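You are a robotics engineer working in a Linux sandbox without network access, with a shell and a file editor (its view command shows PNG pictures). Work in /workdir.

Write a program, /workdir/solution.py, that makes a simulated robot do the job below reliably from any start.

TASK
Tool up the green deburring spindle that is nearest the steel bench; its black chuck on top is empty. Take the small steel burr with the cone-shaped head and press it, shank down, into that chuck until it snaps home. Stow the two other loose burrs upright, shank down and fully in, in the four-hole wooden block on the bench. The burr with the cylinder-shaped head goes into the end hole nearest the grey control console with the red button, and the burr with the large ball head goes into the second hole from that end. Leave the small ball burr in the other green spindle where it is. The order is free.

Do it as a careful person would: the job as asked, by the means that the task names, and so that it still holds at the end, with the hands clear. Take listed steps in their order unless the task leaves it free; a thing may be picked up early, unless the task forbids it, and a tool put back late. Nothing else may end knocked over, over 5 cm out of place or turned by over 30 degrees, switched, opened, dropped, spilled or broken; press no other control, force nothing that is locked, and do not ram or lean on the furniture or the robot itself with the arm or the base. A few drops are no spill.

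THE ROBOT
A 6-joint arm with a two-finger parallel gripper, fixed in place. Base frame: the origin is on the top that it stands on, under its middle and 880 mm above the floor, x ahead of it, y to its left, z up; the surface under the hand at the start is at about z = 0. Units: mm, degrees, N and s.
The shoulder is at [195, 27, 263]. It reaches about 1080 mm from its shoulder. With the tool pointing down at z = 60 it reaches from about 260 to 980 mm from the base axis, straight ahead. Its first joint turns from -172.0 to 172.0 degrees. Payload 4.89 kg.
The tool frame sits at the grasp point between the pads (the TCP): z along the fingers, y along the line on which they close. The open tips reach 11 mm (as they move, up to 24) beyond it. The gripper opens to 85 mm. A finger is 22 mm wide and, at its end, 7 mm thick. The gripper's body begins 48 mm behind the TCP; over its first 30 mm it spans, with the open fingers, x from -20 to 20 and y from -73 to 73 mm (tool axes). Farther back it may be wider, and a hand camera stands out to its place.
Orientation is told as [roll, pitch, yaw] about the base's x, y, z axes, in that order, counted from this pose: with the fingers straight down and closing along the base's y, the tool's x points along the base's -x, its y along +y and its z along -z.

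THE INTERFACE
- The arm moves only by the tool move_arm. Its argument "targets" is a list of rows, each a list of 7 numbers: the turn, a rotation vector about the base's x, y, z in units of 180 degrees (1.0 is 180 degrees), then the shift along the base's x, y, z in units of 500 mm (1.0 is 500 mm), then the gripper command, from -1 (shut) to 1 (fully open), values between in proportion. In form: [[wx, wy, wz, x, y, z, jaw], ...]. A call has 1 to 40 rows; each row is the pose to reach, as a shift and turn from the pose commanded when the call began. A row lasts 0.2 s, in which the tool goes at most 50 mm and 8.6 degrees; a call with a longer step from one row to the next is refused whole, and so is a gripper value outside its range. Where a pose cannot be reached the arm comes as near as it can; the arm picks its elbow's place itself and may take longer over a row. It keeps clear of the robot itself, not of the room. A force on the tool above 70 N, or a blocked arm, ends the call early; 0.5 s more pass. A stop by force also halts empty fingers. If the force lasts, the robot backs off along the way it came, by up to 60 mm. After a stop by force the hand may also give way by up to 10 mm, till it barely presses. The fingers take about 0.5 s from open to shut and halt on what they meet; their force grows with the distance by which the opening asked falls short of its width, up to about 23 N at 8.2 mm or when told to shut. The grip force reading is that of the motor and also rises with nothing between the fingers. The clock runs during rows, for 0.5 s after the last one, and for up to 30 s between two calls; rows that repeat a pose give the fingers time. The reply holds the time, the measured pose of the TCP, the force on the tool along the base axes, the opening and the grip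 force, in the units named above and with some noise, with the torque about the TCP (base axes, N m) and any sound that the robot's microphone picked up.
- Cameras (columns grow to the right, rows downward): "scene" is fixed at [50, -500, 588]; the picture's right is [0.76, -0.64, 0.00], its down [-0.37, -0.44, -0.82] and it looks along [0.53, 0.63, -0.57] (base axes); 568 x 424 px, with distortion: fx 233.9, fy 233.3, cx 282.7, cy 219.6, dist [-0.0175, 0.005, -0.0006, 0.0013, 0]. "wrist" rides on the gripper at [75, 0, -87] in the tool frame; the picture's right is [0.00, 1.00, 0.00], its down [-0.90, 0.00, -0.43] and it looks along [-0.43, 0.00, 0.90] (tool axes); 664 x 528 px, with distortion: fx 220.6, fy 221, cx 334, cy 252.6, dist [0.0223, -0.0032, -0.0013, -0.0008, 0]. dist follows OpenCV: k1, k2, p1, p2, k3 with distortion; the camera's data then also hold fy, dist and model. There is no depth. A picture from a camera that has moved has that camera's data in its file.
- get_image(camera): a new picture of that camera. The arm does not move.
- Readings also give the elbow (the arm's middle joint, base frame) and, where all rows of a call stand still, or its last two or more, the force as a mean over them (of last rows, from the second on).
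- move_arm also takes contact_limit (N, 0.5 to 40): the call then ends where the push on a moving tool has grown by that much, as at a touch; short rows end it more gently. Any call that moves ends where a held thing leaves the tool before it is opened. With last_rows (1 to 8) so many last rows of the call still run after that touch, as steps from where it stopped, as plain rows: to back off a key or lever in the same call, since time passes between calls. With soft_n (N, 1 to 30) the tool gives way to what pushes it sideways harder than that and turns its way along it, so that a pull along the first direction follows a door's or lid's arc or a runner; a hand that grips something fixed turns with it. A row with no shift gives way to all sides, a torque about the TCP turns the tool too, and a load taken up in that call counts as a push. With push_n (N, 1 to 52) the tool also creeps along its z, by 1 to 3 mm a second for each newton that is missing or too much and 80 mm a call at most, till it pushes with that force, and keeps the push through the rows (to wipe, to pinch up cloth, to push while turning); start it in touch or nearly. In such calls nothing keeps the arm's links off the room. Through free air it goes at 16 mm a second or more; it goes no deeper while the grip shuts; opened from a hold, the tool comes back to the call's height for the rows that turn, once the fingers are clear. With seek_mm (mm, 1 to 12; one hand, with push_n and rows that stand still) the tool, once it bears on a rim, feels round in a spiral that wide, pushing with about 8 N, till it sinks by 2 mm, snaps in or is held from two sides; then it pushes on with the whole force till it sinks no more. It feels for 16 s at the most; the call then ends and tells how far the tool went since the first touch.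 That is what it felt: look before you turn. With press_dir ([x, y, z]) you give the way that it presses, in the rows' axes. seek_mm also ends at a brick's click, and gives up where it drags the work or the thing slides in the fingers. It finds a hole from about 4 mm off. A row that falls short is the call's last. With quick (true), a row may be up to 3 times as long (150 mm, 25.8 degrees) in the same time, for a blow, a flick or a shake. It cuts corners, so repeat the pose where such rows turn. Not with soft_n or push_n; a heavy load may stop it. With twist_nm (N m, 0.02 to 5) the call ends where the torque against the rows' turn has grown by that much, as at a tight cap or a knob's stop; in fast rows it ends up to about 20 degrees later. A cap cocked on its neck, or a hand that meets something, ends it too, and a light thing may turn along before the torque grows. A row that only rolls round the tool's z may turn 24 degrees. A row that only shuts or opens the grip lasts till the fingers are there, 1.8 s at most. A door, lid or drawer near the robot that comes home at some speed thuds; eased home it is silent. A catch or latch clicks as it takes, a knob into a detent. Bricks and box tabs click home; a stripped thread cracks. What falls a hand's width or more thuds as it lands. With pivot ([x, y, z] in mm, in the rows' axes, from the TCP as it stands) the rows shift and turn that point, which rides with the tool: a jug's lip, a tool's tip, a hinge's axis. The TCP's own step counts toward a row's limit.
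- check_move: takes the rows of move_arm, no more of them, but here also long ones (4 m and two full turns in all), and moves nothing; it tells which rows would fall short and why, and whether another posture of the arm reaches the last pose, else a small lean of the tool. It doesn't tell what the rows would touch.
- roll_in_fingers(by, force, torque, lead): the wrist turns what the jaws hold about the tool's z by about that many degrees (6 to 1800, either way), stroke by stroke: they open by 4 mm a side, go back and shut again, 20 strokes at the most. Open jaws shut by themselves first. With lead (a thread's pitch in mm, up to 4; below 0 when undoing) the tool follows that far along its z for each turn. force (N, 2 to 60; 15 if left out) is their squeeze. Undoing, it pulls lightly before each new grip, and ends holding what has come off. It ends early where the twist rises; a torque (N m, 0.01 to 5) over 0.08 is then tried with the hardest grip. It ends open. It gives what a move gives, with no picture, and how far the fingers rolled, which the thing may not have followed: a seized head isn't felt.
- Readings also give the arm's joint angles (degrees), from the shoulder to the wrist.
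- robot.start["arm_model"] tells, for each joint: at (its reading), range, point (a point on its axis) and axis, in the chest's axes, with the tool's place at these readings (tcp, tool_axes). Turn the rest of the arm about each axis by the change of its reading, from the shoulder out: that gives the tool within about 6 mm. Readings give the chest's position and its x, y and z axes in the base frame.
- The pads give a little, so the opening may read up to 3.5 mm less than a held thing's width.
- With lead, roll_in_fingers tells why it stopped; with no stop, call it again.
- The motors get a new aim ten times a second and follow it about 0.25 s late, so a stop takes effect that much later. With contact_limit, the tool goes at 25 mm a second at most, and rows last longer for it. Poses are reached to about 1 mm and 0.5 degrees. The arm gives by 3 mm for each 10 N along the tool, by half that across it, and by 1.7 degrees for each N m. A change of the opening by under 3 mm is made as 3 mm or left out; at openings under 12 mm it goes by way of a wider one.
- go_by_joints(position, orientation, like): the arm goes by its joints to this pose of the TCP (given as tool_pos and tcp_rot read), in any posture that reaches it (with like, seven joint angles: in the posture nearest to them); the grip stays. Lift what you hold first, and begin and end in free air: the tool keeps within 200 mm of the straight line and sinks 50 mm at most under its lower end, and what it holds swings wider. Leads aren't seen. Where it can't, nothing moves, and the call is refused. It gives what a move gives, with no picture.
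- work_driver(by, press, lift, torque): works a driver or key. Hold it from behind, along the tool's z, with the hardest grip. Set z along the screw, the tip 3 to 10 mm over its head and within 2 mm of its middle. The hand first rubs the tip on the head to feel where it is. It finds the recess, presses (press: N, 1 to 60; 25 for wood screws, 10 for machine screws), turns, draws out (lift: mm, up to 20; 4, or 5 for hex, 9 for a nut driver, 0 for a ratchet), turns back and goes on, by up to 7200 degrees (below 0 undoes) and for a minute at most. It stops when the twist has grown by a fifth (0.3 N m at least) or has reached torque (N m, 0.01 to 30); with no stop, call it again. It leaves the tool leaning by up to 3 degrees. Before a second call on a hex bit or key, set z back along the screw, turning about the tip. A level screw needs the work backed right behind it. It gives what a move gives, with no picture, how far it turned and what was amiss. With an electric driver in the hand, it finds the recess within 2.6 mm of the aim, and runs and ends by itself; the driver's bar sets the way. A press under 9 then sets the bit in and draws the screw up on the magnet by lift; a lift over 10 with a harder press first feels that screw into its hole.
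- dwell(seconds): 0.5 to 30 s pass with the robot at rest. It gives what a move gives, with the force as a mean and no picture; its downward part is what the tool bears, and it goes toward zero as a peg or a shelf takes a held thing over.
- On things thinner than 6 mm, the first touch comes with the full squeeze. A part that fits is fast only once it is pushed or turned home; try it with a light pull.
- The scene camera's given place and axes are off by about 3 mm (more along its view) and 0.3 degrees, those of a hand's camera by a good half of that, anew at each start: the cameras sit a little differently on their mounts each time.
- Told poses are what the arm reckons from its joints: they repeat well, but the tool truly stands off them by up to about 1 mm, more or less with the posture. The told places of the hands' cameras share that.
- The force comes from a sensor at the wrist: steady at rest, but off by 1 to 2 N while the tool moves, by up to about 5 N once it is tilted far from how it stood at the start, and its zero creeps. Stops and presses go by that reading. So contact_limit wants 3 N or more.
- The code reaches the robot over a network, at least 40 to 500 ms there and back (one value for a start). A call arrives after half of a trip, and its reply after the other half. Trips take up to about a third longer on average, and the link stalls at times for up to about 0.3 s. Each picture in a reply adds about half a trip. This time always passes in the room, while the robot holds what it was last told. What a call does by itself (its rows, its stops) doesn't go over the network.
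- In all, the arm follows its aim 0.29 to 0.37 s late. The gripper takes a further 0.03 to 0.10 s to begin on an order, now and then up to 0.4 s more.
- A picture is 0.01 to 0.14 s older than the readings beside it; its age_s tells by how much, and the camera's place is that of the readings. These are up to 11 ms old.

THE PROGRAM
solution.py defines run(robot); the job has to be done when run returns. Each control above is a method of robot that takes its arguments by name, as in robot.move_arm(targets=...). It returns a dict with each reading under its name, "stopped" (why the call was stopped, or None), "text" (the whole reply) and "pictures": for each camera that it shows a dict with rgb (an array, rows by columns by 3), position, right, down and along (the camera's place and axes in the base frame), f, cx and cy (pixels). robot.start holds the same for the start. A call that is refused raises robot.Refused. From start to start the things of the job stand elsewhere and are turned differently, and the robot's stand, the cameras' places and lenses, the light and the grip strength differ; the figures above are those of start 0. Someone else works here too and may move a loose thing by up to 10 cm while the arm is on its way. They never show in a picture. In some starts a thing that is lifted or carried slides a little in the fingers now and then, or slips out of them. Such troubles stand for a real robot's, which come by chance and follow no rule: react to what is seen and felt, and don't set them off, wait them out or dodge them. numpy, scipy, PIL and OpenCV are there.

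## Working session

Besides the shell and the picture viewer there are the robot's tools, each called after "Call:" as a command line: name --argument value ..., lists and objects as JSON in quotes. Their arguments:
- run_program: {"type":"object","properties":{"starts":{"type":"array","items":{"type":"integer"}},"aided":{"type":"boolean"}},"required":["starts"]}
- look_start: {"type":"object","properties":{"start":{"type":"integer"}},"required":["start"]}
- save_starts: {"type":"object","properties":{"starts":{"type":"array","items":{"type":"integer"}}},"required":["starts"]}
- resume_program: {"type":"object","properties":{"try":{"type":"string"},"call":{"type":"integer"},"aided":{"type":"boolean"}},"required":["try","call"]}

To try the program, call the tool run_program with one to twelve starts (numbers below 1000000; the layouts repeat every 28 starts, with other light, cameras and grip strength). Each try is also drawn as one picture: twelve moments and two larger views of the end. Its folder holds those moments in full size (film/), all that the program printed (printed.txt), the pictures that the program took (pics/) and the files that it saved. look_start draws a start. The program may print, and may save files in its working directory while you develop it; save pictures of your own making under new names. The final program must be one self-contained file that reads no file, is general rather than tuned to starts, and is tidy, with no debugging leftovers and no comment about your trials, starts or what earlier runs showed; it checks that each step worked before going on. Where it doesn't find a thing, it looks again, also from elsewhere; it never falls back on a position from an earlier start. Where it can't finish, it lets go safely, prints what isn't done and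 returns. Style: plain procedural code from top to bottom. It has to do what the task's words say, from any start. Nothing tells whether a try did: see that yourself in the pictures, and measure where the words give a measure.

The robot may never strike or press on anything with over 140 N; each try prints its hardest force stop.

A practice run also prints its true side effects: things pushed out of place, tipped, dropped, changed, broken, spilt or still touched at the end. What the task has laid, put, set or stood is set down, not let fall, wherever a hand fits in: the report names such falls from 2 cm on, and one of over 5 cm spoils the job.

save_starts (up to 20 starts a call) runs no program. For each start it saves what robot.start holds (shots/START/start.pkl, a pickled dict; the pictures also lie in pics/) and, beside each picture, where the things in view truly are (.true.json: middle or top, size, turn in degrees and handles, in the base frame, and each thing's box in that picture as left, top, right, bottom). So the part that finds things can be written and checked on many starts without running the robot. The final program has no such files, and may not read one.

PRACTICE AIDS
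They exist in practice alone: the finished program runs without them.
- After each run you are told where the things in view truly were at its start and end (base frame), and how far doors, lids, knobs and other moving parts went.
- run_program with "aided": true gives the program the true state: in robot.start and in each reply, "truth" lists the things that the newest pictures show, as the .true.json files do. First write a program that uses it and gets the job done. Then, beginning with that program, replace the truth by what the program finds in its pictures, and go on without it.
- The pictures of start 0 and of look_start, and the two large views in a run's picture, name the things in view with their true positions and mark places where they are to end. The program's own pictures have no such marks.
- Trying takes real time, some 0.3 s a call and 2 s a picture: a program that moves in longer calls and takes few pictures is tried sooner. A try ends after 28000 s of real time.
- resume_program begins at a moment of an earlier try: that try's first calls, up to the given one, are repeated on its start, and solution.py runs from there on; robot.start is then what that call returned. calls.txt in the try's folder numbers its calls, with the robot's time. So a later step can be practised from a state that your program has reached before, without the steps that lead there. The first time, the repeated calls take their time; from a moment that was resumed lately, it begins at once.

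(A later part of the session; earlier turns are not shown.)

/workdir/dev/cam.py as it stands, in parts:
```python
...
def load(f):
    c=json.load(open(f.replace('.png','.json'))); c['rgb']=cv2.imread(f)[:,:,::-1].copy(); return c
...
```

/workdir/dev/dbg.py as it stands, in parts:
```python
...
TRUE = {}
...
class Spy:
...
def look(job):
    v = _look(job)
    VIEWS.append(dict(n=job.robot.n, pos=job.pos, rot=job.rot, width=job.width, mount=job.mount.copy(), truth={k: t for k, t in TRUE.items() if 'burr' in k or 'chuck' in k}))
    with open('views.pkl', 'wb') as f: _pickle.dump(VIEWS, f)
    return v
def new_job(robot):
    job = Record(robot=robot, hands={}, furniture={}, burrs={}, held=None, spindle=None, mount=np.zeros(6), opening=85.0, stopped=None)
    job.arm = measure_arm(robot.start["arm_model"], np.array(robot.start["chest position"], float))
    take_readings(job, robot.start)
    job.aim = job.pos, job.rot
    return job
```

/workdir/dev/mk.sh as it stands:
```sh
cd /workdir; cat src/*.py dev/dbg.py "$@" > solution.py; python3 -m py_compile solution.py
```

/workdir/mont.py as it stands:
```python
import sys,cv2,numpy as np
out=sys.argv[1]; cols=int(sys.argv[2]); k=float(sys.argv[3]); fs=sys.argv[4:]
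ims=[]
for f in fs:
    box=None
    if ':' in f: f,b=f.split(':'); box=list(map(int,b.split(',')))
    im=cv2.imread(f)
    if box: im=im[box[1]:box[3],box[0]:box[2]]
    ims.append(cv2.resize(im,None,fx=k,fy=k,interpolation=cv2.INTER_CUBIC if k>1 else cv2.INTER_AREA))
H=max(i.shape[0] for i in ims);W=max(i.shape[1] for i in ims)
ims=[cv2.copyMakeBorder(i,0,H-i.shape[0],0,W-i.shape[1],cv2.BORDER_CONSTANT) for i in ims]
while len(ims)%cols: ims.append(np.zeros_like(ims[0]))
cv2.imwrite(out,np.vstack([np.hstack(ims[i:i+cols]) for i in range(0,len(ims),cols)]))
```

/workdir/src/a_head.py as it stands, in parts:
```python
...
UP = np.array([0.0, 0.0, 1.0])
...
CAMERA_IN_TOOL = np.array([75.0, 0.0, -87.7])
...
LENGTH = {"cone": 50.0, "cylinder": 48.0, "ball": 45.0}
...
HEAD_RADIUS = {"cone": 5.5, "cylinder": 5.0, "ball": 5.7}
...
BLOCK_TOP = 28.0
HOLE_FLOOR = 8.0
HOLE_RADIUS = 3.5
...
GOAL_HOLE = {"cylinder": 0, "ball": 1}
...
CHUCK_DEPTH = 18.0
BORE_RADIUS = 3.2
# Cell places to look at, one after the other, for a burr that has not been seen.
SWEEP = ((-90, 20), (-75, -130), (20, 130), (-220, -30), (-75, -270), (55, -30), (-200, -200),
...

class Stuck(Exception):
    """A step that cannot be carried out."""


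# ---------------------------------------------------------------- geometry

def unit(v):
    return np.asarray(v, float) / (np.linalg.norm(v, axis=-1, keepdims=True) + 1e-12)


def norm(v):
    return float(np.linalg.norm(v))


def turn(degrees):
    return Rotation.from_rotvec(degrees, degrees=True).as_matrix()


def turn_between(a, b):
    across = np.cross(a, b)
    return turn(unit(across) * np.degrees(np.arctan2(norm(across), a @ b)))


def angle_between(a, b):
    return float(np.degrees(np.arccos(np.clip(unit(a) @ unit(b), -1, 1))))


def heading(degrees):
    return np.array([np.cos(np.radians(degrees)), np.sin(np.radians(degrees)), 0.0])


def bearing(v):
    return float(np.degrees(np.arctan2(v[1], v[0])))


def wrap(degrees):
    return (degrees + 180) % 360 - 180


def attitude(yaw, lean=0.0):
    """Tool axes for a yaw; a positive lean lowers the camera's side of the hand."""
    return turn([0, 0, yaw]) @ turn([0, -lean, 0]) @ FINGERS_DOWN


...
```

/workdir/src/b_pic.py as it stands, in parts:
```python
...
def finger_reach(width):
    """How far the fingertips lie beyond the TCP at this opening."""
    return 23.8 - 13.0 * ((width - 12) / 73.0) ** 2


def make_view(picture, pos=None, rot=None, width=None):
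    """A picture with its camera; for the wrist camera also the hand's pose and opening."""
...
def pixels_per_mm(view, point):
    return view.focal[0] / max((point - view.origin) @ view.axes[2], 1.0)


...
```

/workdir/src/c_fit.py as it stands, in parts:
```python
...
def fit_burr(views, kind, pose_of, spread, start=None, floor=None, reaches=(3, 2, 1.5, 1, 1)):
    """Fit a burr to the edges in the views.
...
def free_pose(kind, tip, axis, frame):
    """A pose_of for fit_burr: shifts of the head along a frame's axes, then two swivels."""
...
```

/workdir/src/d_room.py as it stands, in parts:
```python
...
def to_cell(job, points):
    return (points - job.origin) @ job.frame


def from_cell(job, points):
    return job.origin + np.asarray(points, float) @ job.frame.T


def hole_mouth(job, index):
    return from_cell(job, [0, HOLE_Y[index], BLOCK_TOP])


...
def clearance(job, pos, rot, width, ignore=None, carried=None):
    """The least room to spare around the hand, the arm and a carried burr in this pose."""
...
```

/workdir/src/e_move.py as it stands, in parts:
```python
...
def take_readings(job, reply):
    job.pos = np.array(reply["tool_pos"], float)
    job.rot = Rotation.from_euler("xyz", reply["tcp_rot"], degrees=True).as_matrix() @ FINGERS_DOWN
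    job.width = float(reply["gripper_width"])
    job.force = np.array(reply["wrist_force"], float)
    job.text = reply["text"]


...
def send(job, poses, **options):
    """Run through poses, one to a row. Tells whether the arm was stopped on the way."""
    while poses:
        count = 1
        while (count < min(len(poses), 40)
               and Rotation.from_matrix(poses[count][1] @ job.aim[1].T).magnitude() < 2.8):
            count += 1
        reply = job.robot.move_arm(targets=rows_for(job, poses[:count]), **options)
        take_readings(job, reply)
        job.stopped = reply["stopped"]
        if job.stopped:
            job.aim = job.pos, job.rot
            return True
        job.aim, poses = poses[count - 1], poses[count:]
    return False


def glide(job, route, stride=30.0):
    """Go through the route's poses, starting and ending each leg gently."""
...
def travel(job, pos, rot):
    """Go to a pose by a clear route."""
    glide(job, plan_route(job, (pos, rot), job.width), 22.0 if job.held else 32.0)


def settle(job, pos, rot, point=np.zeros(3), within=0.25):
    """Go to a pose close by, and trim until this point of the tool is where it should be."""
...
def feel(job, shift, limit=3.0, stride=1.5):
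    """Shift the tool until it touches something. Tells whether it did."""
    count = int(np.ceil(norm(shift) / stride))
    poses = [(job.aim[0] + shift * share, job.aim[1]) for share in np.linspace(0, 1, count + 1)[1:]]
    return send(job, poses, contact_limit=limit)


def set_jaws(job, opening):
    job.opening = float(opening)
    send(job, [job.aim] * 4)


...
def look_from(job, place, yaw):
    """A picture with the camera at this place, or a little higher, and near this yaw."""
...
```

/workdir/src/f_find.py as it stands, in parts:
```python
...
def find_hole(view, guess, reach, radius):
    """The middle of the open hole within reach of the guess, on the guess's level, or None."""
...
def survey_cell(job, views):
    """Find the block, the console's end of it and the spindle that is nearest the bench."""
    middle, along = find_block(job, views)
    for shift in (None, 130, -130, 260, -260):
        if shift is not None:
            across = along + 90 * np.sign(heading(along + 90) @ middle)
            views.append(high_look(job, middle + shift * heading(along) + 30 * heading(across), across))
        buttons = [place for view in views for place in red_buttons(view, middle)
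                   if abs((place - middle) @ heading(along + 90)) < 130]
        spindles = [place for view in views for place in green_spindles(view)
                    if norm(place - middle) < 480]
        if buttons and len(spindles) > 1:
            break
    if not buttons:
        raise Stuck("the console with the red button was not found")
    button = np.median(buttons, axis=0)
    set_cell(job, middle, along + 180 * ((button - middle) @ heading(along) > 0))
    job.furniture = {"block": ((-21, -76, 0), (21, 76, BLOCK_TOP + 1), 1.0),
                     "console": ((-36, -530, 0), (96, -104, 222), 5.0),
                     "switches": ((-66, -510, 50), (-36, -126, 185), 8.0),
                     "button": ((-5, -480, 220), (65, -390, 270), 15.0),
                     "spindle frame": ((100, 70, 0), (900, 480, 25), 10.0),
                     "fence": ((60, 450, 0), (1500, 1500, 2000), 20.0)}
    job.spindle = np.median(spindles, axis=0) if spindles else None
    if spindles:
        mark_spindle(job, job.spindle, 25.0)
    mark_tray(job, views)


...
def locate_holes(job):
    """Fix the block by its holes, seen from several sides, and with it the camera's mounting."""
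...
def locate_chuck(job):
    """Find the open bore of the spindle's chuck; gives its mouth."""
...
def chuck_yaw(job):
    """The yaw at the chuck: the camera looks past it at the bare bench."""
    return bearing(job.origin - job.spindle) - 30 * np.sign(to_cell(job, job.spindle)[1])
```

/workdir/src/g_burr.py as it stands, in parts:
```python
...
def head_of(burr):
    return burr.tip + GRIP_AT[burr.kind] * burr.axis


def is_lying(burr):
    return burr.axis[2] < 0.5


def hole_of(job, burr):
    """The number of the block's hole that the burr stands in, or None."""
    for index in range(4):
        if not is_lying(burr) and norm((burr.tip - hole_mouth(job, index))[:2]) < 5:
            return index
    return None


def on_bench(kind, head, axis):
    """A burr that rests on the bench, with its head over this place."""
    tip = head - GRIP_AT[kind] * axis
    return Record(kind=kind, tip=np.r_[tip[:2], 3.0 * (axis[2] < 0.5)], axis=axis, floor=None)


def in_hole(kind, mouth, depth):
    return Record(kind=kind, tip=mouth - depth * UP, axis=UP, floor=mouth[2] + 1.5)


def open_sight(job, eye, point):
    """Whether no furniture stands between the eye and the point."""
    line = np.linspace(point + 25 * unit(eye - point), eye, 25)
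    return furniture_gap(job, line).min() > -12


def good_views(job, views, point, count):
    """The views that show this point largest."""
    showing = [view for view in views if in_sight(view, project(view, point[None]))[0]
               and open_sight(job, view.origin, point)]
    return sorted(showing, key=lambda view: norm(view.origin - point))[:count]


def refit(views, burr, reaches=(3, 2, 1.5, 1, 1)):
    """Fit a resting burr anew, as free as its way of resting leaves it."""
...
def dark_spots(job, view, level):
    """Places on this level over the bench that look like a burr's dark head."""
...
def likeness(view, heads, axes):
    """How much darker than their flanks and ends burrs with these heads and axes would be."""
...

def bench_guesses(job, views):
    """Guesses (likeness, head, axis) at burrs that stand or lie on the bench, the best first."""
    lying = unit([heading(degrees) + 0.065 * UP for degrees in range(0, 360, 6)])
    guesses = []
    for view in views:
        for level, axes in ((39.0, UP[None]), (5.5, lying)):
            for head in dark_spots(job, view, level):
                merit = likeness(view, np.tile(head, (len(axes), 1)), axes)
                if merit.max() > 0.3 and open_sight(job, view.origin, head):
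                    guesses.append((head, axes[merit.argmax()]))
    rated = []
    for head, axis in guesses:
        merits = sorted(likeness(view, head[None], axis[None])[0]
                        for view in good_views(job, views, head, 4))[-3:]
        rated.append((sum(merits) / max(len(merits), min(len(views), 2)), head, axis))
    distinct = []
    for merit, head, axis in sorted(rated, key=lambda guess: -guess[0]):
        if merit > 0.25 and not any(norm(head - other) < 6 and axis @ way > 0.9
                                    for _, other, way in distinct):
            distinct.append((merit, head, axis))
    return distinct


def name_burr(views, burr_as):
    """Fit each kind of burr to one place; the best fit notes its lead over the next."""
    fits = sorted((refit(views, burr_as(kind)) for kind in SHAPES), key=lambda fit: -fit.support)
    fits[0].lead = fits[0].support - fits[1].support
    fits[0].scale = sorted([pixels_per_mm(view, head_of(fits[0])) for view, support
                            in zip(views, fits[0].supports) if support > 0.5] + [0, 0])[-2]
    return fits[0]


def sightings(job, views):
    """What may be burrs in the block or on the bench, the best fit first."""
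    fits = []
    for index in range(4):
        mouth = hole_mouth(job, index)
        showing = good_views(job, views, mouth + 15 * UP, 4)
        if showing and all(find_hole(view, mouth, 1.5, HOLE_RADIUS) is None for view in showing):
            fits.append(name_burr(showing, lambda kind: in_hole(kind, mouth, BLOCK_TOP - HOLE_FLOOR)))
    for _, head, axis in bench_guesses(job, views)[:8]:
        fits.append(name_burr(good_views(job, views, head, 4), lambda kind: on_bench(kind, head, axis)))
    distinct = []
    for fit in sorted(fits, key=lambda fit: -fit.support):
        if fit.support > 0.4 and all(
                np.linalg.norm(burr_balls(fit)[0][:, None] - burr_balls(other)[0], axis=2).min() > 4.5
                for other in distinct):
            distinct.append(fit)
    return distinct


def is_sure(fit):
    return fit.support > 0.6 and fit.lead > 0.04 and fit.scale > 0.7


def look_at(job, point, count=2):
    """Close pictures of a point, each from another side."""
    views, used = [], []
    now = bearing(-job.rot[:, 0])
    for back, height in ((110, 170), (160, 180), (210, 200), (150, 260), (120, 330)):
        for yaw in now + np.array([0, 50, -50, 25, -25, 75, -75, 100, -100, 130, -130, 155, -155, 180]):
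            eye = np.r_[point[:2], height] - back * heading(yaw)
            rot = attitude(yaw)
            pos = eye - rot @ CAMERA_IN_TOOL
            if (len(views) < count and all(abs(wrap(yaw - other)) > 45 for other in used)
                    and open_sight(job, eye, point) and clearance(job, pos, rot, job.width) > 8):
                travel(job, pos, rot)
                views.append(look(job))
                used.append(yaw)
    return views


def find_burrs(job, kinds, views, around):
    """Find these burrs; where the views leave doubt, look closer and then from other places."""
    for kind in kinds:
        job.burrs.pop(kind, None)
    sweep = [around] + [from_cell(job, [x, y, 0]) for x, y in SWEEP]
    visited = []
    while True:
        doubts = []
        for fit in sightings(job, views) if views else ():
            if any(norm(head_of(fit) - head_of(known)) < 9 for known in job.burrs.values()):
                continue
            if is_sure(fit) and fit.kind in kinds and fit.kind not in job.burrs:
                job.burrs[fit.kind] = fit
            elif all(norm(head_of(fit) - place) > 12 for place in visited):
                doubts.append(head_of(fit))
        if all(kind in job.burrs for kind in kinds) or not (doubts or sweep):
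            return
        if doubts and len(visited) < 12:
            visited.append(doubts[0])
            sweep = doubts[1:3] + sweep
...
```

View /tmp/a.png

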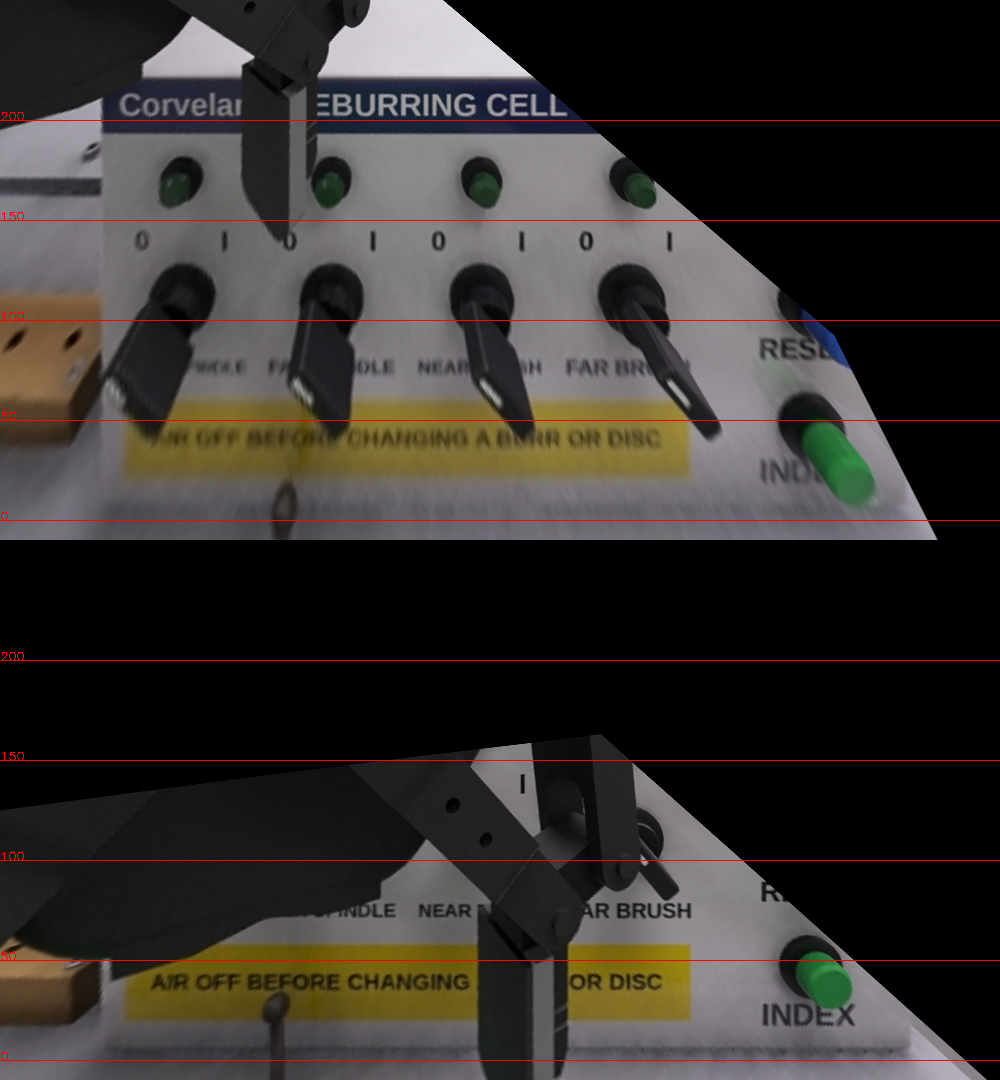

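```bash
cd /workdir; python3 - <<'E'
s=open('src/f_find.py').read()
s=s.replace('''"switches": ((-66, -510, 50), (-36, -126, 185), 8.0),''','''"switches": ((-68, -400, 88), (-36, -126, 132), 8.0),
                     "lamps": ((-50, -400, 155), (-36, -126, 185), 6.0),
                     "keys": ((-62, -490, 28), (-36, -440, 190), 8.0),''')
open('src/f_find.py','w').write(s)

s=open('src/g_burr.py').read()
old=s[s.index("def bench_guesses"):s.index("def sightings")]
new='''def bench_guesses(job, views):
    """Guesses (likeness, head, axis) at burrs that stand or lie on the bench, the best first."""
    lying = unit([heading(degrees) + 0.065 * UP for degrees in range(0, 360, 6)])
    for view in views:
        if not hasattr(view, "guesses"):
            view.guesses = []
            for level, axes in ((39.0, UP[None]), (5.5, lying)):
                for head in dark_spots(job, view, level):
                    merit = likeness(view, np.tile(head, (len(axes), 1)), axes)
                    if merit.max() > 0.3 and open_sight(job, view.origin, head):
                        view.guesses.append((head, axes[merit.argmax()]))
    rated = []
    for head, axis in [guess for view in views for guess in view.guesses]:
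        merits = sorted(likeness(view, head[None], axis[None])[0]
                        for view in good_views(job, views, head, 4))[-3:]
        rated.append((sum(merits) / max(len(merits), min(len(views), 2)), head, axis))
    distinct = []
    for merit, head, axis in sorted(rated, key=lambda guess: -guess[0]):
        if merit > 0.25 and not any(norm(head - other) < 6 and axis @ way > 0.9
                                    for _, other, way in distinct):
            distinct.append((merit, head, axis))
    return distinct


def name_burr(views, guesses):
    """Fit guesses of each kind at one burr; the best fit notes its lead over the other kinds."""
    fits = sorted((refit(views, guess) for guess in guesses), key=lambda fit: -fit.support)
    best = fits[0]
    best.lead = best.support - max(fit.support for fit in fits if fit.kind != best.kind)
    best.scale = sorted([pixels_per_mm(view, head_of(best)) for view, support
                         in zip(views, best.supports) if support > 0.5] + [0, 0])[-2]
    return best


def name_on_bench(views, head, axis):
    slides = (-4, 0, 4) if axis[2] < 0.5 else (0,)
    return name_burr(views, [on_bench(kind, head + slide * axis, axis)
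                             for kind in SHAPES for slide in slides])


'''
s=s.replace(old,new)
s=s.replace("name_burr(showing, lambda kind: in_hole(kind, mouth, BLOCK_TOP - HOLE_FLOOR)))","name_burr(showing, [in_hole(kind, mouth, HOLE_DEPTH) for kind in SHAPES]))")
s=s.replace("name_burr(good_views(job, views, head, 4), lambda kind: on_bench(kind, head, axis)))","name_on_bench(good_views(job, views, head, 4), head, axis))")
old=s[s.index("def is_sure"):]
new='''def is_sure(fit):
    return fit.support > 0.68 and fit.lead > 0.05 and fit.scale > 0.7


def look_at(job, point, count=2):
    """Close pictures of a point, each from another side."""
    views, eyes = [], []
    now = bearing(-job.rot[:, 0])
    for apart in (25, 12):
        for back, height in ((110, 170), (160, 180), (210, 200), (150, 260), (120, 330)):
            for swing in sorted(range(-180, 180, 20), key=abs):
                eye = np.r_[point[:2], height] - back * heading(now + swing)
                rot = attitude(now + swing)
                pos = eye - rot @ CAMERA_IN_TOOL
                if (len(views) < count and open_sight(job, eye, point)
                        and all(angle_between(eye - point, other - point) > apart for other in eyes)
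                        and clearance(job, pos, rot, job.width) > 8):
                    travel(job, pos, rot)
                    views.append(look(job))
                    eyes.append(eye)
    return views


def find_burrs(job, kinds, views, spots=()):
    """Find these burrs; where the views leave doubt, look closer and then from other places."""
    for kind in kinds:
        job.burrs.pop(kind, None)
    stations, spots, visited = list(STATIONS), list(spots), []
    while True:
        doubts = []
        for fit in sightings(job, views[-8:]):
            if any(norm(head_of(fit) - head_of(known)) < 9 for known in job.burrs.values()):
                continue
            if is_sure(fit) and fit.kind in kinds and fit.kind not in job.burrs:
                job.burrs[fit.kind] = fit
            elif all(norm(head_of(fit) - place) > 12 for place in visited):
                doubts.append(fit)
        spots = [head_of(fit) for fit in doubts if fit.support > (0.66 if stations else 0.5)] + spots
        spots = [spot for spot in spots if all(norm(spot - place) > 12 for place in visited)]
        if all(kind in job.burrs for kind in kinds):
            return
        if spots and len(visited) < 10:
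            visited.append(spots[0])
            views = views + look_at(job, spots[0], 3)
        elif stations:
            *place, yaw = stations.pop(0)
            views = views + look_from(job, from_cell(job, place), bearing(job.frame[:, 0]) + yaw)
        else:
            return


'''
s=s.replace(old,new)
open('src/g_burr.py','w').write(s)

s=open('src/a_head.py').read()
old=s[s.index("# Cell places to look at"):s.index("\n\nclass Stuck")]
new='''# Cell places of the camera, with its yaw, from which the bench is searched for a burr.
STATIONS = ((-130, 10, 300, 180), (-210, -150, 260, 0), (-110, 0, 300, -90), (-40, 30, 300, 90),
            (-20, 20, 250, -30), (-260, -20, 230, 180), (-150, -30, 200, 0), (-220, -320, 250, 0),
            (40, 110, 220, -90), (-20, 120, 350, 120), (-280, -120, 300, -140))
'''
s=s.replace(old,new).replace("HOLE_FLOOR = 8.0","HOLE_DEPTH = 20.0")
s=s.replace('''    """A step that cannot be carried out."""
''','''    """A step that cannot be carried out."""


class Lost(Stuck):
    """The burr has left the fingers."""
''')
open('src/a_head.py','w').write(s)

s=open('src/e_move.py').read()
s=s.replace('''        job.stopped = reply["stopped"]
        if job.stopped:
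            job.aim = job.pos, job.rot
            return True
        job.aim, poses = poses[count - 1], poses[count:]
''','''        job.stopped = reply["stopped"]
        job.aim = (job.pos, job.rot) if job.stopped else poses[count - 1]
        if job.held and (job.width < 2.5 or "left" in (job.stopped or "")):
            kind, job.held = job.held.kind, None
            raise Lost(f"the {kind} burr slipped out of the fingers")
        if job.stopped:
            return True
        poses = poses[count:]
''')
open('src/e_move.py','w').write(s)
E
cat > src/h_pick.py <<'E'
# ---------------------------------------------------------------- taking a burr

def in_tool(burr, pos, rot):
    return Record(kind=burr.kind, tip=(burr.tip - pos) @ rot, axis=burr.axis @ rot, felt=False)


def grip_place(burr, rot):
    """Where the TCP goes so that the pads take the burr by its head."""
    head, reach = head_of(burr), finger_reach(11)
    if not is_lying(burr):
        return head - rot @ [0, 0, reach - 9]
    # The lower corner of the pads stays just over the bench, with the head just inside it.
    inset = (HEAD_RADIUS[burr.kind] - 0.8) / (abs(rot[2, 0]) + abs(rot[2, 2]))
    return head - rot @ [np.sign(-rot[2, 0]) * (11 - inset), 0, reach - inset]


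def upright_attitudes(held, rot):
    """Attitudes of the hand, all the way round, in which the held burr stands upright."""
    upright = turn_between(rot @ held.axis, UP) @ rot
    return [turn([0, 0, swing]) @ upright for swing in range(0, 360, 8)]


def room_at_hole(job, held, rot, hole):
    """The clearance of the hand as it sets the burr into a hole and lets go of it."""
    pos = hole.mouth - hole.depth * UP - rot @ held.tip
    return min(clearance(job, pos, rot, OPEN, ignore=held.kind),
               clearance(job, pos + (hole.depth + 12) * UP, rot, 11, ignore=held.kind) - 1)


def plan_grip(job, burr, hole, avoid=()):
    """The best grip (yaw, lean, opening) for a burr that is to go into a hole, or None."""
    now = bearing(-job.rot[:, 0])
    if is_lying(burr):
        yaw = bearing(-burr.axis)
        choices = [(yaw, lean, cost) for lean, cost in ((30, 0), (40, 1), (22, 2), (50, 3), (15, 4))]
        choices += [(yaw + 180, lean, 7) for lean in (-50, -60)]
    else:
        choices = [(now + swing, lean, 0.15 * abs(lean) + 0.008 * abs(swing) + 2 * (lean > 0))
                   for lean in (0, -12, -24, 15, -36, -48, -60) for swing in range(-180, 180, 10)]
    grips, best = [], -np.inf
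    for yaw, lean, cost in choices:
        rot = attitude(yaw, lean)
        pos = grip_place(burr, rot)
        for opening, narrow in ((OPEN, 0), (17, 3)):
            if 10 - cost - narrow > best - 3 or is_lying(burr):
                room = min(clearance(job, pos - back * rot[:, 2], rot, opening, ignore=burr.kind)
                           + 3 * is_lying(burr) * (back == 0) for back in (0, 20, 45))
                merit = min(room, 10) - cost - narrow - 4 * sum(
                    abs(wrap(yaw - other.yaw)) < 30 and lean == other.lean for other in avoid)
                if room > 0:
                    grips.append(Record(yaw=yaw, lean=lean, opening=opening, merit=merit))
                    best = max(best, merit)
    for grip in sorted(grips, key=lambda grip: -grip.merit)[:12]:
        rot = attitude(grip.yaw, grip.lean)
        held = in_tool(burr, grip_place(burr, rot), rot)
        if hole is None or any(room_at_hole(job, held, other, hole) > 0.5
                               for other in upright_attitudes(held, rot)):
            return grip
    return None


def grip_attitude(grip, burr):
    """The grip's attitude, lined up with the burr if that is lying."""
    skew = (bearing(burr.axis) - grip.yaw + 90) % 180 - 90 if is_lying(burr) else 0
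    return attitude(grip.yaw + skew, grip.lean)


def take(job, kind, grip):
    """Close in on a burr, looking again on the way, grip it and lift it. Tells whether it did."""
    burr = job.burrs[kind]
    set_jaws(job, 45)
    views = []
    for back in (70, 42, 22):
        rot = grip_attitude(grip, burr)
        pos = grip_place(burr, rot) - back * rot[:, 2]
        if not views and clearance(job, pos, rot, job.width) < 3:
            if back == 70:
                continue
            set_jaws(job, grip.opening)
        if views:
            if back == 22:
                set_jaws(job, grip.opening)
            glide(job, [(pos, rot)], 15.0)
        else:
            travel(job, pos, rot)
        views.append(look(job))
        fit = refit(views[-1:], burr)
        if fit.support < 0.5 or norm(head_of(fit) - head_of(burr)) > 5:
            return False
        burr = job.burrs[kind] = refit(views, fit, (1.5, 1, 1))
    rot = grip_attitude(grip, burr)
    pos = grip_place(burr, rot)
    if is_lying(burr):
        glide(job, [(pos + 4 * UP - 4 * rot[:, 2], rot)], 10.0)
        settle(job, pos + 3 * UP, rot)
        feel(job, -6 * UP, stride=1.0)
        settle(job, np.r_[pos[:2], job.pos[2] + 1.0], rot)
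    else:
        settle(job, pos, rot)
    set_jaws(job, 0)
    if not 6.5 < job.width < 13.5:
        let_go(job)
        return False
    job.held = in_tool(burr, job.pos, job.rot)
    job.held.tip[1] = job.held.axis[1] = 0.0
    del job.burrs[kind]
    if hole_of(job, burr) is not None:
        rise = (HOLE_DEPTH + 10) * UP
    elif clearance(job, job.pos + 20 * UP, job.rot, job.width) > 0:
        rise = 20 * UP
    else:
        rise = 6 * UP - 15 * job.rot[:, 2]
    glide(job, [(job.aim[0] + rise, job.aim[1])], 6.0)
    return True


def let_go(job):
    """Open the fingers and draw them back from what they held."""
    job.held = None
    set_jaws(job, OPEN)
    glide(job, [(job.aim[0] - 25 * job.aim[1][:, 2], job.aim[1])], 10.0)


E
cat > src/i_place.py <<'E'
# ---------------------------------------------------------------- setting a burr into a hole

def gauge(job):
    """See how the burr sits in the fingers. Gives the picture, or None if it is not clear."""
    view, held = look(job), job.held
    pose_of = free_pose(held.kind, job.pos + job.rot @ held.tip, job.rot @ held.axis, job.rot)
    fits = []
    for slide, swivel in [(slide, swivel) for slide in (0, -3, 3)
                          for swivel in (0, -5, 5, -11, 11, -18, 18)]:
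        spread = (0.7, 0.4, 0.3 if held.felt and not slide else 1.5, 1.5, 10)
        fits.append(fit_burr([view], held.kind, pose_of, spread, (0, 0, slide, 0, swivel)))
        fits[-1].support -= 0.004 * norm(fits[-1].numbers / (0.7, 0.4, 1.5, 1.5, 10)) ** 2
    best = max(fits, key=lambda fit: fit.support)
    if best.support < 0.5:
        return None
    job.held = in_tool(best, job.pos, job.rot)
    job.held.felt = held.felt and abs(best.numbers[2]) < 1
    return view


def held_tip(job):
    return job.pos + job.rot @ job.held.tip


def hover(job, hole, rot):
    """Hold the burr upright next to the hole, where one picture shows both. Gives the mouth."""
    for turn_number in range(4):
        rot = turn_between(rot @ job.held.axis, UP) @ rot
        sight = rot @ (job.held.tip - CAMERA_IN_TOOL)
        beyond = hole.berth - 14 * norm(sight[:2]) / abs(sight[2])
        pos = hole.mouth + 14 * UP + max(beyond, 0) * unit(sight * [1, 1, 0]) - rot @ job.held.tip
        if turn_number:
            glide(job, [(pos, rot)], 10.0)
        else:
            travel(job, pos, rot)
        view = gauge(job)
        if view is None:
            return None
        if angle_between(job.rot @ job.held.axis, UP) < 1.2:
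            break
    seen = find_hole(view, hole.mouth, 2, hole.radius)
    return hole.mouth if seen is None else seen


def peck(job, hole, mouth):
    """Lower the tip into the mouth, feeling round it where it meets the rim."""
    rot = job.aim[1]
    sight = unit(job.held.tip - CAMERA_IN_TOOL)
    ahead = unit(rot @ sight * [1, 1, 0])
    for forward, sideways in PECKS:
        spot = mouth + forward * ahead + sideways * np.cross(UP, ahead)
        settle(job, spot + 3 * UP - rot @ job.held.tip, rot, job.held.tip, 0.15)
        feel(job, -(hole.depth + 7) * UP)
        sunk = mouth[2] - held_tip(job)[2]
        if sunk > 4:
            return True
        if not job.held.felt:
            # The picture leaves open how far off the tip is; the touch on the rim tells that.
            job.held.tip = job.held.tip + sight * sunk / (rot @ sight)[2]
            job.held.felt = True
        glide(job, [(job.aim[0] + 3 * UP, rot)], 10.0)
    return False


def insert(job, hole):
    """Bring the held burr's shank into the hole, as far as it goes under a light push."""
    tried = []
    for _ in range(5):
        choices = []
        for rot in upright_attitudes(job.held, job.rot):
            yaw = bearing(rot[:, 1]) - 90
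            merit = min(room_at_hole(job, job.held, rot, hole), 8)
            if merit > 0:
                merit -= 0.03 * abs(wrap(yaw - hole.yaw)) + 3 * sum(abs(wrap(yaw - other)) < 20
                                                                    for other in tried)
                choices.append((merit, yaw, rot))
        if not choices:
            break
        _, yaw, rot = max(choices, key=lambda choice: choice[0])
        tried.append(yaw)
        mouth = hover(job, hole, rot)
        if mouth is not None and peck(job, hole, mouth):
            return
    raise Stuck(f"the {job.held.kind} burr did not find its hole")


def block_hole(job, index):
    return Record(mouth=hole_mouth(job, index), depth=HOLE_DEPTH, radius=HOLE_RADIUS, berth=11,
                  yaw=bearing(job.frame[:, 0]))


E
python3 - <<'E'
s=open('/workdir/src/a_head.py').read()
s=s.replace("# Cell places of the camera","""OPEN = 24.0
# Where the tip is tried, along the camera's line of sight and across it.
PECKS = ((0, 0), (0, 0), (0.6, 0), (-0.6, 0), (0, 0.5), (0, -0.5), (1.2, 0), (-1.2, 0))
# Cell places of the camera""")
open('/workdir/src/a_head.py','w').write(s)
E
cat >> dev/dbg.py <<'E'
NAME = dict(cone='cone burr', cylinder='cylinder burr', ball='large ball burr')
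def _wrap(name, after):
    f = globals()[name]
    def g(job, *a, **k):
        r = f(job, *a, **k); after(job, r, *a, **k); return r
    globals()[name] = g
def _g(job, r):
    h = job.held; t = TRUE.get(NAME[h.kind])
    c = job.pos + job.rot @ (h.tip + LENGTH[h.kind] / 2 * h.axis)
    print(f'  gauge {job.robot.n}', r is not None, 'tip', h.tip.round(1), f'tilt {angle_between(job.rot @ h.axis, UP):.1f}', 'w', job.width, *(('err', (c - t['centre']).round(1), t['tilt']) if t else ()))
_wrap('gauge', _g)
def _f(job, r, shift, **k):
    print(f'  feel {job.robot.n}', r, 'tip' if job.held else 'pos', (held_tip(job) if job.held else job.pos).round(1), 'F', job.force, [l for l in job.text.split('\n') if 'sound' in l.lower() or 'click' in l.lower()])
_wrap('feel', _f)
_wrap('plan_grip', lambda job, r, *a, **k: print('  grip', r and {k: round(float(v), 1) for k, v in vars(r).items()}))
_wrap('take', lambda job, r, *a, **k: print('  take', job.robot.n, a[0], r, job.width))
_wrap('hover', lambda job, r, hole, rot: print('  hover', job.robot.n, None if r is None else r - hole.mouth))
_wrap('sightings', lambda job, r, *a: print('  sight', job.robot.n, [f'{f.kind[:3]} {to_cell(job, head_of(f)).round()} {f.support:.2f} {f.lead:.2f} {f.scale:.1f}' for f in r]))
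def save_job(job):
    with open('job.pkl', 'wb') as f: _pickle.dump({k: v for k, v in vars(job).items() if k not in ('robot', 'hands')} | {'hands': {}}, f)
E
cat > dev/m3.py <<'E'
def run(robot):
    robot = Spy(robot)
    job = new_job(robot)
    pics = robot.start['pictures']
    views = [make_view(pics['scene']), make_view(pics['wrist'], job.pos, job.rot, job.width)]
    survey_cell(job, views)
    vs = locate_holes(job)
    find_burrs(job, list(SHAPES), vs)
    mouth = locate_chuck(job)
    save_job(job)
    chuck = Record(mouth=mouth, depth=CHUCK_DEPTH, radius=BORE_RADIUS, berth=17, yaw=chuck_yaw(job))
    print('chuck', mouth)
    take(job, 'cone', plan_grip(job, job.burrs['cone'], chuck))
    insert(job, chuck)
    for i in range(14):
        send(job, [(job.aim[0] - 1.0 * UP, job.aim[1])] * 3)
        print('push', robot.n, held_tip(job).round(1), job.force, job.width, [l for l in job.text.split('\n') if 'sound' in l.lower() or 'click' in l.lower()])
        if job.force[2] > 25: break
    print(job.text)
    look(job); print(TRUE['cone burr'])
    let_go(job)
    look(job); print(TRUE['cone burr'])
    glide(job, [(job.aim[0] + 30 * UP, job.aim[1])])
    for kind in ('cylinder', 'ball'):
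        hole = block_hole(job, GOAL_HOLE[kind])
        if take(job, kind, plan_grip(job, job.burrs[kind], hole)):
            insert(job, hole)
            let_go(job)
            job.burrs[kind] = in_hole(kind, hole.mouth, 20)
            look(job); print(TRUE[NAME[kind]])
E
dev/mk.sh dev/m3.py
```

```text
(no output)
```

Call:
run_program --starts '[0]' --aided true

```text
start 0: the program crashed; ended at 479 s after 361 calls; force stops 0; side effects: burr cone is still touched; picture: runs/012_start0/film.png
truly, at the start (base frame, mm): near spindle chuck middle [428.0, -44.0, 273.0], turned to 0.0 degrees (shut 0.0, open 360.0); cylinder burr middle [189.0, -300.0, 4.0], turned -90.0 degrees; fourth burr hole top [270.0, -369.0, 8.0], turned -90.0 degrees; large ball burr middle [178.0, -267.0, 23.0], turned 109.0 degrees; third burr hole top [270.0, -333.0, 8.0], turned -90.0 degrees; near spindle switch middle [219.0, -465.0, 110.0], turned to 0.0 degrees (shut 0.0, open 80.0); far spindle switch middle [219.0, -540.0, 110.0], turned to 0.0 degrees (shut 0.0, open 80.0); near brush switch middle [219.0, -615.0, 110.0], turned to 0.0 degrees (shut 0.0, open 80.0); console emergency stop button middle [300.0, -750.0, 250.0], slid to 0.0 (shut 0.0, open 6.0); cone burr middle [270.0, -261.0, 33.0], turned -90.0 degrees; far brush switch middle [219.0, -690.0, 110.0], turned to 0.0 degrees (shut 0.0, open 80.0); near spindle nose middle [428.0, -44.0, 204.0], turned to 0.0 degrees (shut -4.0, open 4.0)
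truly, at the end (base frame, mm): near spindle chuck middle [428.0, -45.0, 273.0], turned to 0.7 degrees (shut 0.0, open 360.0); cylinder burr middle [189.0, -300.0, 4.0], turned -90.0 degrees; fourth burr hole top [270.0, -369.0, 8.0], turned -90.0 degrees; large ball burr middle [178.0, -267.0, 23.0], turned 109.0 degrees; third burr hole top [270.0, -333.0, 8.0], turned -90.0 degrees; cone burr middle [430.0, -45.0, 310.0], turned -128.0 degrees; near spindle nose middle [428.0, -45.0, 204.0], turned to 0.0 degrees (shut -4.0, open 4.0); far spindle chuck middle [780.0, -35.0, 267.0], turned to 0.0 degrees (shut 0.0, open 360.0); far spindle nose middle [780.0, -35.0, 201.0], turned to 0.0 degrees (shut -4.0, open 4.0)
truly, parts that move: near spindle chuck turns from 0 (shut) to 360 (open) degrees: 0 at the start, 0 to 1.6 on the way, 0.7 at the end; near spindle switch turns from 0 (shut) to 80 (open) degrees: 0 at the start, 0 to 0 on the way, 0 at the end; far spindle switch turns from 0 (shut) to 80 (open) degrees: 0 at the start, 0 to 0 on the way, 0 at the end; near brush switch turns from 0 (shut) to 80 (open) degrees: 0 at the start, 0 to 0 on the way, 0 at the end; console emergency stop button slides from 0 (shut) to 6 (open) mm: 0 at the start, 0 to 0 on the way, 0 at the end; far brush switch turns from 0 (shut) to 80 (open) degrees: 0 at the start, 0 to 0 on the way, 0 at the end; near spindle nose turns from -4 (shut) to 4 (open) degrees: 0 at the start, 0 to 0.1 on the way, 0 at the end; far spindle nose turns from -4 (shut) to 4 (open) degrees: 0 at the start, 0 to 0 on the way, 0 at the end
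430.2 -44.1 282.4] F [-0.3 -0.2  0.4] []
  gauge 161 True tip [-0.4  0.1 48.1] tilt 0.7 w 10.9 err [ 0.2 -0.1  0.3] 0
  hover 161 [-0.13  0.21  0.  ]
  feel 168 True tip [428.1 -44.  281.6] F [ 0.4 -0.4  1.1] []
  feel 176 True tip [428.5 -44.4 281.6] F [-0.4 -0.3  0.7] []
  feel 184 True tip [428.9 -44.5 281.5] F [-0.1  0.2  1. ] []
  feel 192 True tip [428.4 -43.9 281.5] F [-0.1 -0.4  0.8] []
  feel 200 True tip [428.8 -44.3 281.6] F [-0.5 -0.4  1.3] []
  feel 208 True tip [427.9 -43.9 281.7] F [-0.2 -0.1  0.3] []
  feel 216 True tip [427.6 -45.9 281.6] F [-0.1  0.   0.8] []
  feel 224 True tip [429.8 -42.7 281.5] F [-0.3  0.4  0.7] []
  gauge 227 True tip [-0.1  0.3 48.2] tilt 0.1 w 10.9 err [ 0.1  0.1 -0.3] 0
  hover 227 [-0.17  0.42  0.  ]
  feel 234 True tip [428.8 -44.1 281.6] F [-0.3 -0.3  0.5] []
  feel 242 True tip [429.1 -44.2 281.4] F [-0.1 -0.4  0.9] []
  feel 250 True tip [428.4 -44.  281.4] F [-0.2 -0.2  0.6] []
  feel 258 True tip [428.7 -43.4 281.1] F [ 0.4 -0.5  1.2] []
  feel 266 True tip [429.4 -44.2 281.3] F [0.2 0.  0.6] []
  feel 274 True tip [427.8 -44.4 281. ] F [-0.1 -1.   0. ] []
  feel 282 True tip [428.2 -45.4 281.1] F [ 0.  -0.4  0.7] []
  feel 290 True tip [428.8 -43.2 280.8] F [-0.3 -0.3  0.2] []
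  gauge 293 True tip [-3.6  2.9 46.1] tilt 6.8 w 10.4 err [-0.6  0.5  0.9] 6
  gauge 295 True tip [-0.2  3.9 47.2] tilt 5.5 w 10.4 err [-0.2 -0.2 -0.3] 6
  gauge 297 True tip [-0.4  4.  47. ] tilt 0.3 w 10.4 err [0.3 0.1 0.3] 1
  hover 297 [ 0.05 -0.22  0.  ]
  feel 304 True tip [428.2 -44.4 282. ] F [-0.2 -0.1  1. ] []
  feel 312 True tip [428.7 -45.  282.1] F [0.4 0.  0.7] []
  feel 320 True tip [428.2 -43.8 281.7] F [ 0.3 -0.1  0.3] []
  feel 328 True tip [429.2 -45.2 282. ] F [-0.2 -0.2  0.1] []
  feel 336 True tip [428.2 -45.7 281.8] F [-0.2 -0.2  1.1] []
  feel 344 True tip [428.3 -44.3 281.9] F [ 0.7 -0.4  0.7] []
  feel 352 True tip [427.5 -43.9 281.7] F [ 0.4 -0.2  0.9] []
  feel 360 True tip [429.7 -44.9 282. ] F [0.5 0.3 0.7] []
Traceback (most recent call last):
  File "solution.py", line 1342, in run
    insert(job, chuck)
    ~~~~~~^^^^^^^^^^^^
  File "solution.py", line 1267, in insert
    raise Stuck(f"the {job.held.kind} burr did not find its hole")
<run_path>.Stuck: the cone burr did not find its hole
```

```bash
cd /workdir; head -36 runs/012_start0/printed.txt; sed -n 36,62p runs/012_start0/calls.txt | cut -c1-170; cd runs/012_start0/pics; python3 /workdir/mont.py /tmp/a.png 4 3 $(ls *wrist.png | tail -10 | head -8 | sed 's/$/:270,190,400,350/')
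```

```text
  sight 13 ['cyl [-96.  15.   5.] 0.85 0.23 1.4', 'con [-0. 54. 42.] 0.78 0.46 1.7', 'bal [-92.  48.  39.] 0.76 0.22 1.7']
chuck [428.53 -44.23 282.  ]
  grip {'yaw': -149.9, 'lean': 0.0, 'opening': 24.0, 'merit': 3.3}
  take 33 cone True 10.9
  gauge 36 True tip [-0.2  0.4 48.4] tilt 1.4 w 10.9 err [ 0.3  0.3 -0.1] 1
  gauge 38 True tip [-0.2  0.5 48.4] tilt 0.2 w 10.9 err [ 0.5 -0.3 -0.2] 1
  hover 38 [-0.    0.24  0.  ]
  feel 45 True tip [428.8 -44.  281.5] F [ 0.  -0.1  0.8] []
  feel 53 True tip [428.9 -45.2 281.9] F [-0.5 -0.2  1.1] []
  feel 61 True tip [428.  -45.5 282. ] F [ 0.2 -0.8  0. ] []
  feel 65 True tip [429.2 -43.5 282. ] F [-0.3  0.2  0.4] []
  feel 73 True tip [429.1 -44.6 282. ] F [0.  0.3 0.4] []
  feel 81 True tip [428.2 -43.7 281.9] F [-0.4 -0.7  0.6] []
  feel 84 True tip [427.7 -44.9 282. ] F [-0.5  0.4  0.9] []
  feel 92 True tip [430.  -43.7 282. ] F [-0.5  0.   1.1] []
  gauge 95 True tip [-0.2  0.5 47.6] tilt 0.3 w 10.9 err [-0.   0.5  0.9] 0
  hover 95 [0.04 0.04 0.  ]
  feel 102 True tip [428.6 -44.5 282.3] F [ 0.  -0.6  1. ] []
  feel 110 True tip [428.5 -44.5 282.1] F [-0.7 -0.4  0.7] []
  feel 118 True tip [427.7 -43.9 282.1] F [0.3 0.  0.9] []
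  feel 126 True tip [428.9 -44.6 282.2] F [0.1 0.  0.8] []
  feel 134 True tip [428.5 -44.8 282.2] F [-0.5 -0.2  1.3] []
  feel 142 True tip [429.  -44.6 282.2] F [-0.2 -0.2  0.9] []
  feel 150 True tip [428.1 -45.2 282.2] F [ 0.1 -0.7  0.8] []
  feel 158 True tip [430.2 -44.1 282.4] F [-0.3 -0.2  0.4] []
  gauge 161 True tip [-0.4  0.1 48.1] tilt 0.7 w 10.9 err [ 0.2 -0.1  0.3] 0
  hover 161 [-0.13  0.21  0.  ]
  feel 168 True tip [428.1 -44.  281.6] F [ 0.4 -0.4  1.1] []
  feel 176 True tip [428.5 -44.4 281.6] F [-0.4 -0.3  0.7] []
  feel 184 True tip [428.9 -44.5 281.5] F [-0.1  0.2  1. ] []
  feel 192 True tip [428.4 -43.9 281.5] F [-0.1 -0.4  0.8] []
  feel 200 True tip [428.8 -44.3 281.6] F [-0.5 -0.4  1.3] []
  feel 208 True tip [427.9 -43.9 281.7] F [-0.2 -0.1  0.3] []
  feel 216 True tip [427.6 -45.9 281.6] F [-0.1  0.   0.8] []
  feel 224 True tip [429.8 -42.7 281.5] F [-0.3  0.4  0.7] []
  gauge 227 True tip [-0.1  0.3 48.2] tilt 0.1 w 10.9 err [ 0.1  0.1 -0.3] 0
36 83.0 s get_image
37 84.5 s move_arm
38 84.6 s get_image
39 86.2 s move_arm
40 87.4 s move_arm
41 88.5 s move_arm
42 89.6 s move_arm
43 90.8 s move_arm
44 91.9 s move_arm
45 93.5 s move_arm
46 94.8 s move_arm
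47 95.9 s move_arm
48 97.0 s move_arm
49 98.1 s move_arm
50 99.2 s move_arm
51 100.3 s move_arm
52 101.4 s move_arm
53 103.0 s move_arm
54 104.3 s move_arm
55 105.4 s move_arm
56 106.5 s move_arm
57 107.6 s move_arm
58 108.8 s move_arm
59 109.8 s move_arm
60 111.0 s move_arm
61 112.6 s move_arm
62 113.9 s move_arm
```

View /tmp/a.png

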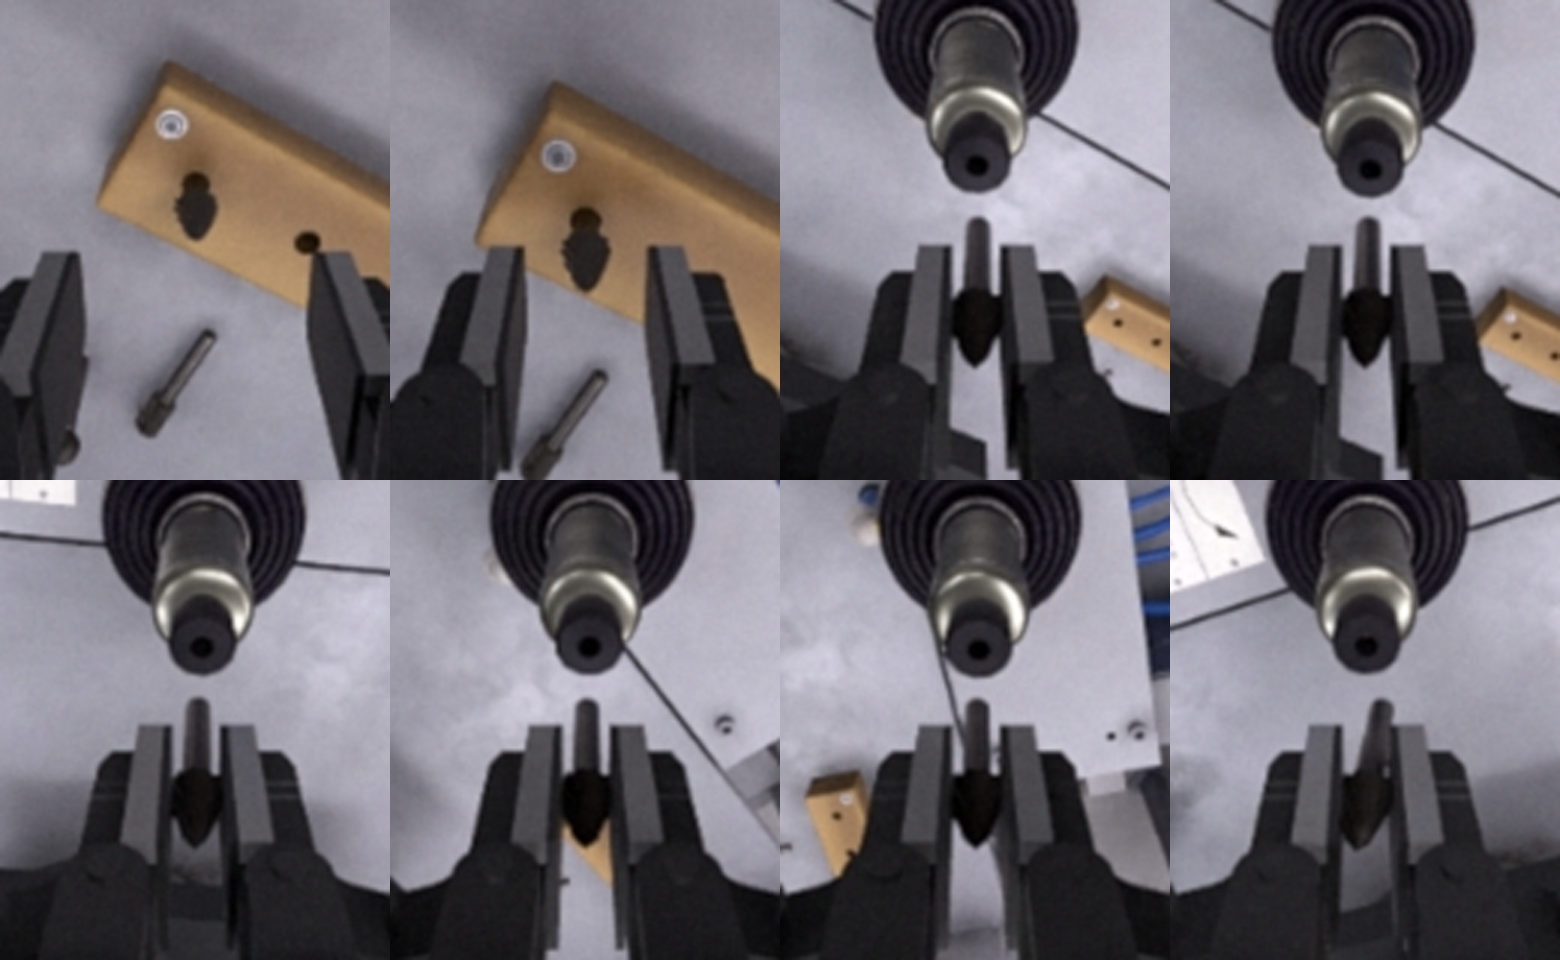

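```bash
cd /workdir; cat >> dev/dbg.py <<'E'
def load_job(robot, path):
    job = Record(**_pickle.load(open(path, 'rb'))); job.robot = robot
    take_readings(job, robot.start); job.aim = job.pos, job.rot
    return job
def extra(job):
    return [l for l in job.text.split('\n') if not l.startswith(('time', 'tool_pos', 'tcp_rot', 'wrist_', 'gripper_', 'joint', 'elbow', 'chest'))]
E
cp runs/012_start0/job.pkl dev/job012.pkl
python3 - <<'E'
import pickle,sys
sys.path.insert(0,'/workdir/dev')
from off import *
d=pickle.load(open('/workdir/dev/job012.pkl','rb'))
open('/workdir/dev/job012.py','w').write('import base64\nJOB=_pickle.loads(base64.b64decode(%r))\n'%__import__('base64').b64encode(pickle.dumps(d)))
E
cat > dev/m4.py <<'E'
def resume(robot):
    robot = Spy(robot)
    job = Record(**JOB); job.robot = robot
    take_readings(job, robot.start); job.aim = job.pos, job.rot
    job.opening = 0; del job.burrs['cone']
    job.held = Record(kind='cone', tip=np.array([-.2, .5, 48.4]), axis=UP @ job.rot, felt=False)
    return robot, job
def run(robot):
    robot, job = resume(robot)
    gauge(job)
    p0, r0 = job.aim
    def rep(tag):
        print(tag, 'cmd', (job.aim[0] - p0).round(2), 'got', (job.pos - p0).round(1), 'rot', Rotation.from_matrix(job.rot @ r0.T).as_rotvec(degrees=True).round(1), robot.last['joint angles'])
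    for d in ([0,0,0],[0,0,0],[.2,0,0],[.4,0,0],[.6,0,0],[.8,0,0],[1,0,0],[1,0,0],[.8,0,0],[.6,0,0],[.4,0,0],[.2,0,0],[0,0,0],[0,.3,0],[0,.6,0],[0,.9,0],[0,.6,0],[0,.3,0],[0,0,0],[0,0,3],[0,0,0],[0,0,3],[0,0,0]):
        send(job, [(p0 + d, r0)] * 2); rep('m')
    take_readings(job, robot.dwell(seconds=2)); rep('d')
    mouth = np.array([428.53, -44.0, 282])
    settle(job, mouth + 1.5 * UP - job.rot @ job.held.tip, job.aim[1], job.held.tip, 0.3)
    print(held_tip(job))
    feel(job, -5 * UP)
    send(job, [job.aim] * 10, push_n=10, seek_mm=2)
    print(held_tip(job), job.force, job.stopped, extra(job), robot.t)
    job.aim = job.pos, job.rot
    gauge(job); print(TRUE['cone burr'])
E
dev/mk.sh dev/job012.py dev/m4.py
```

```text
(no output)
```

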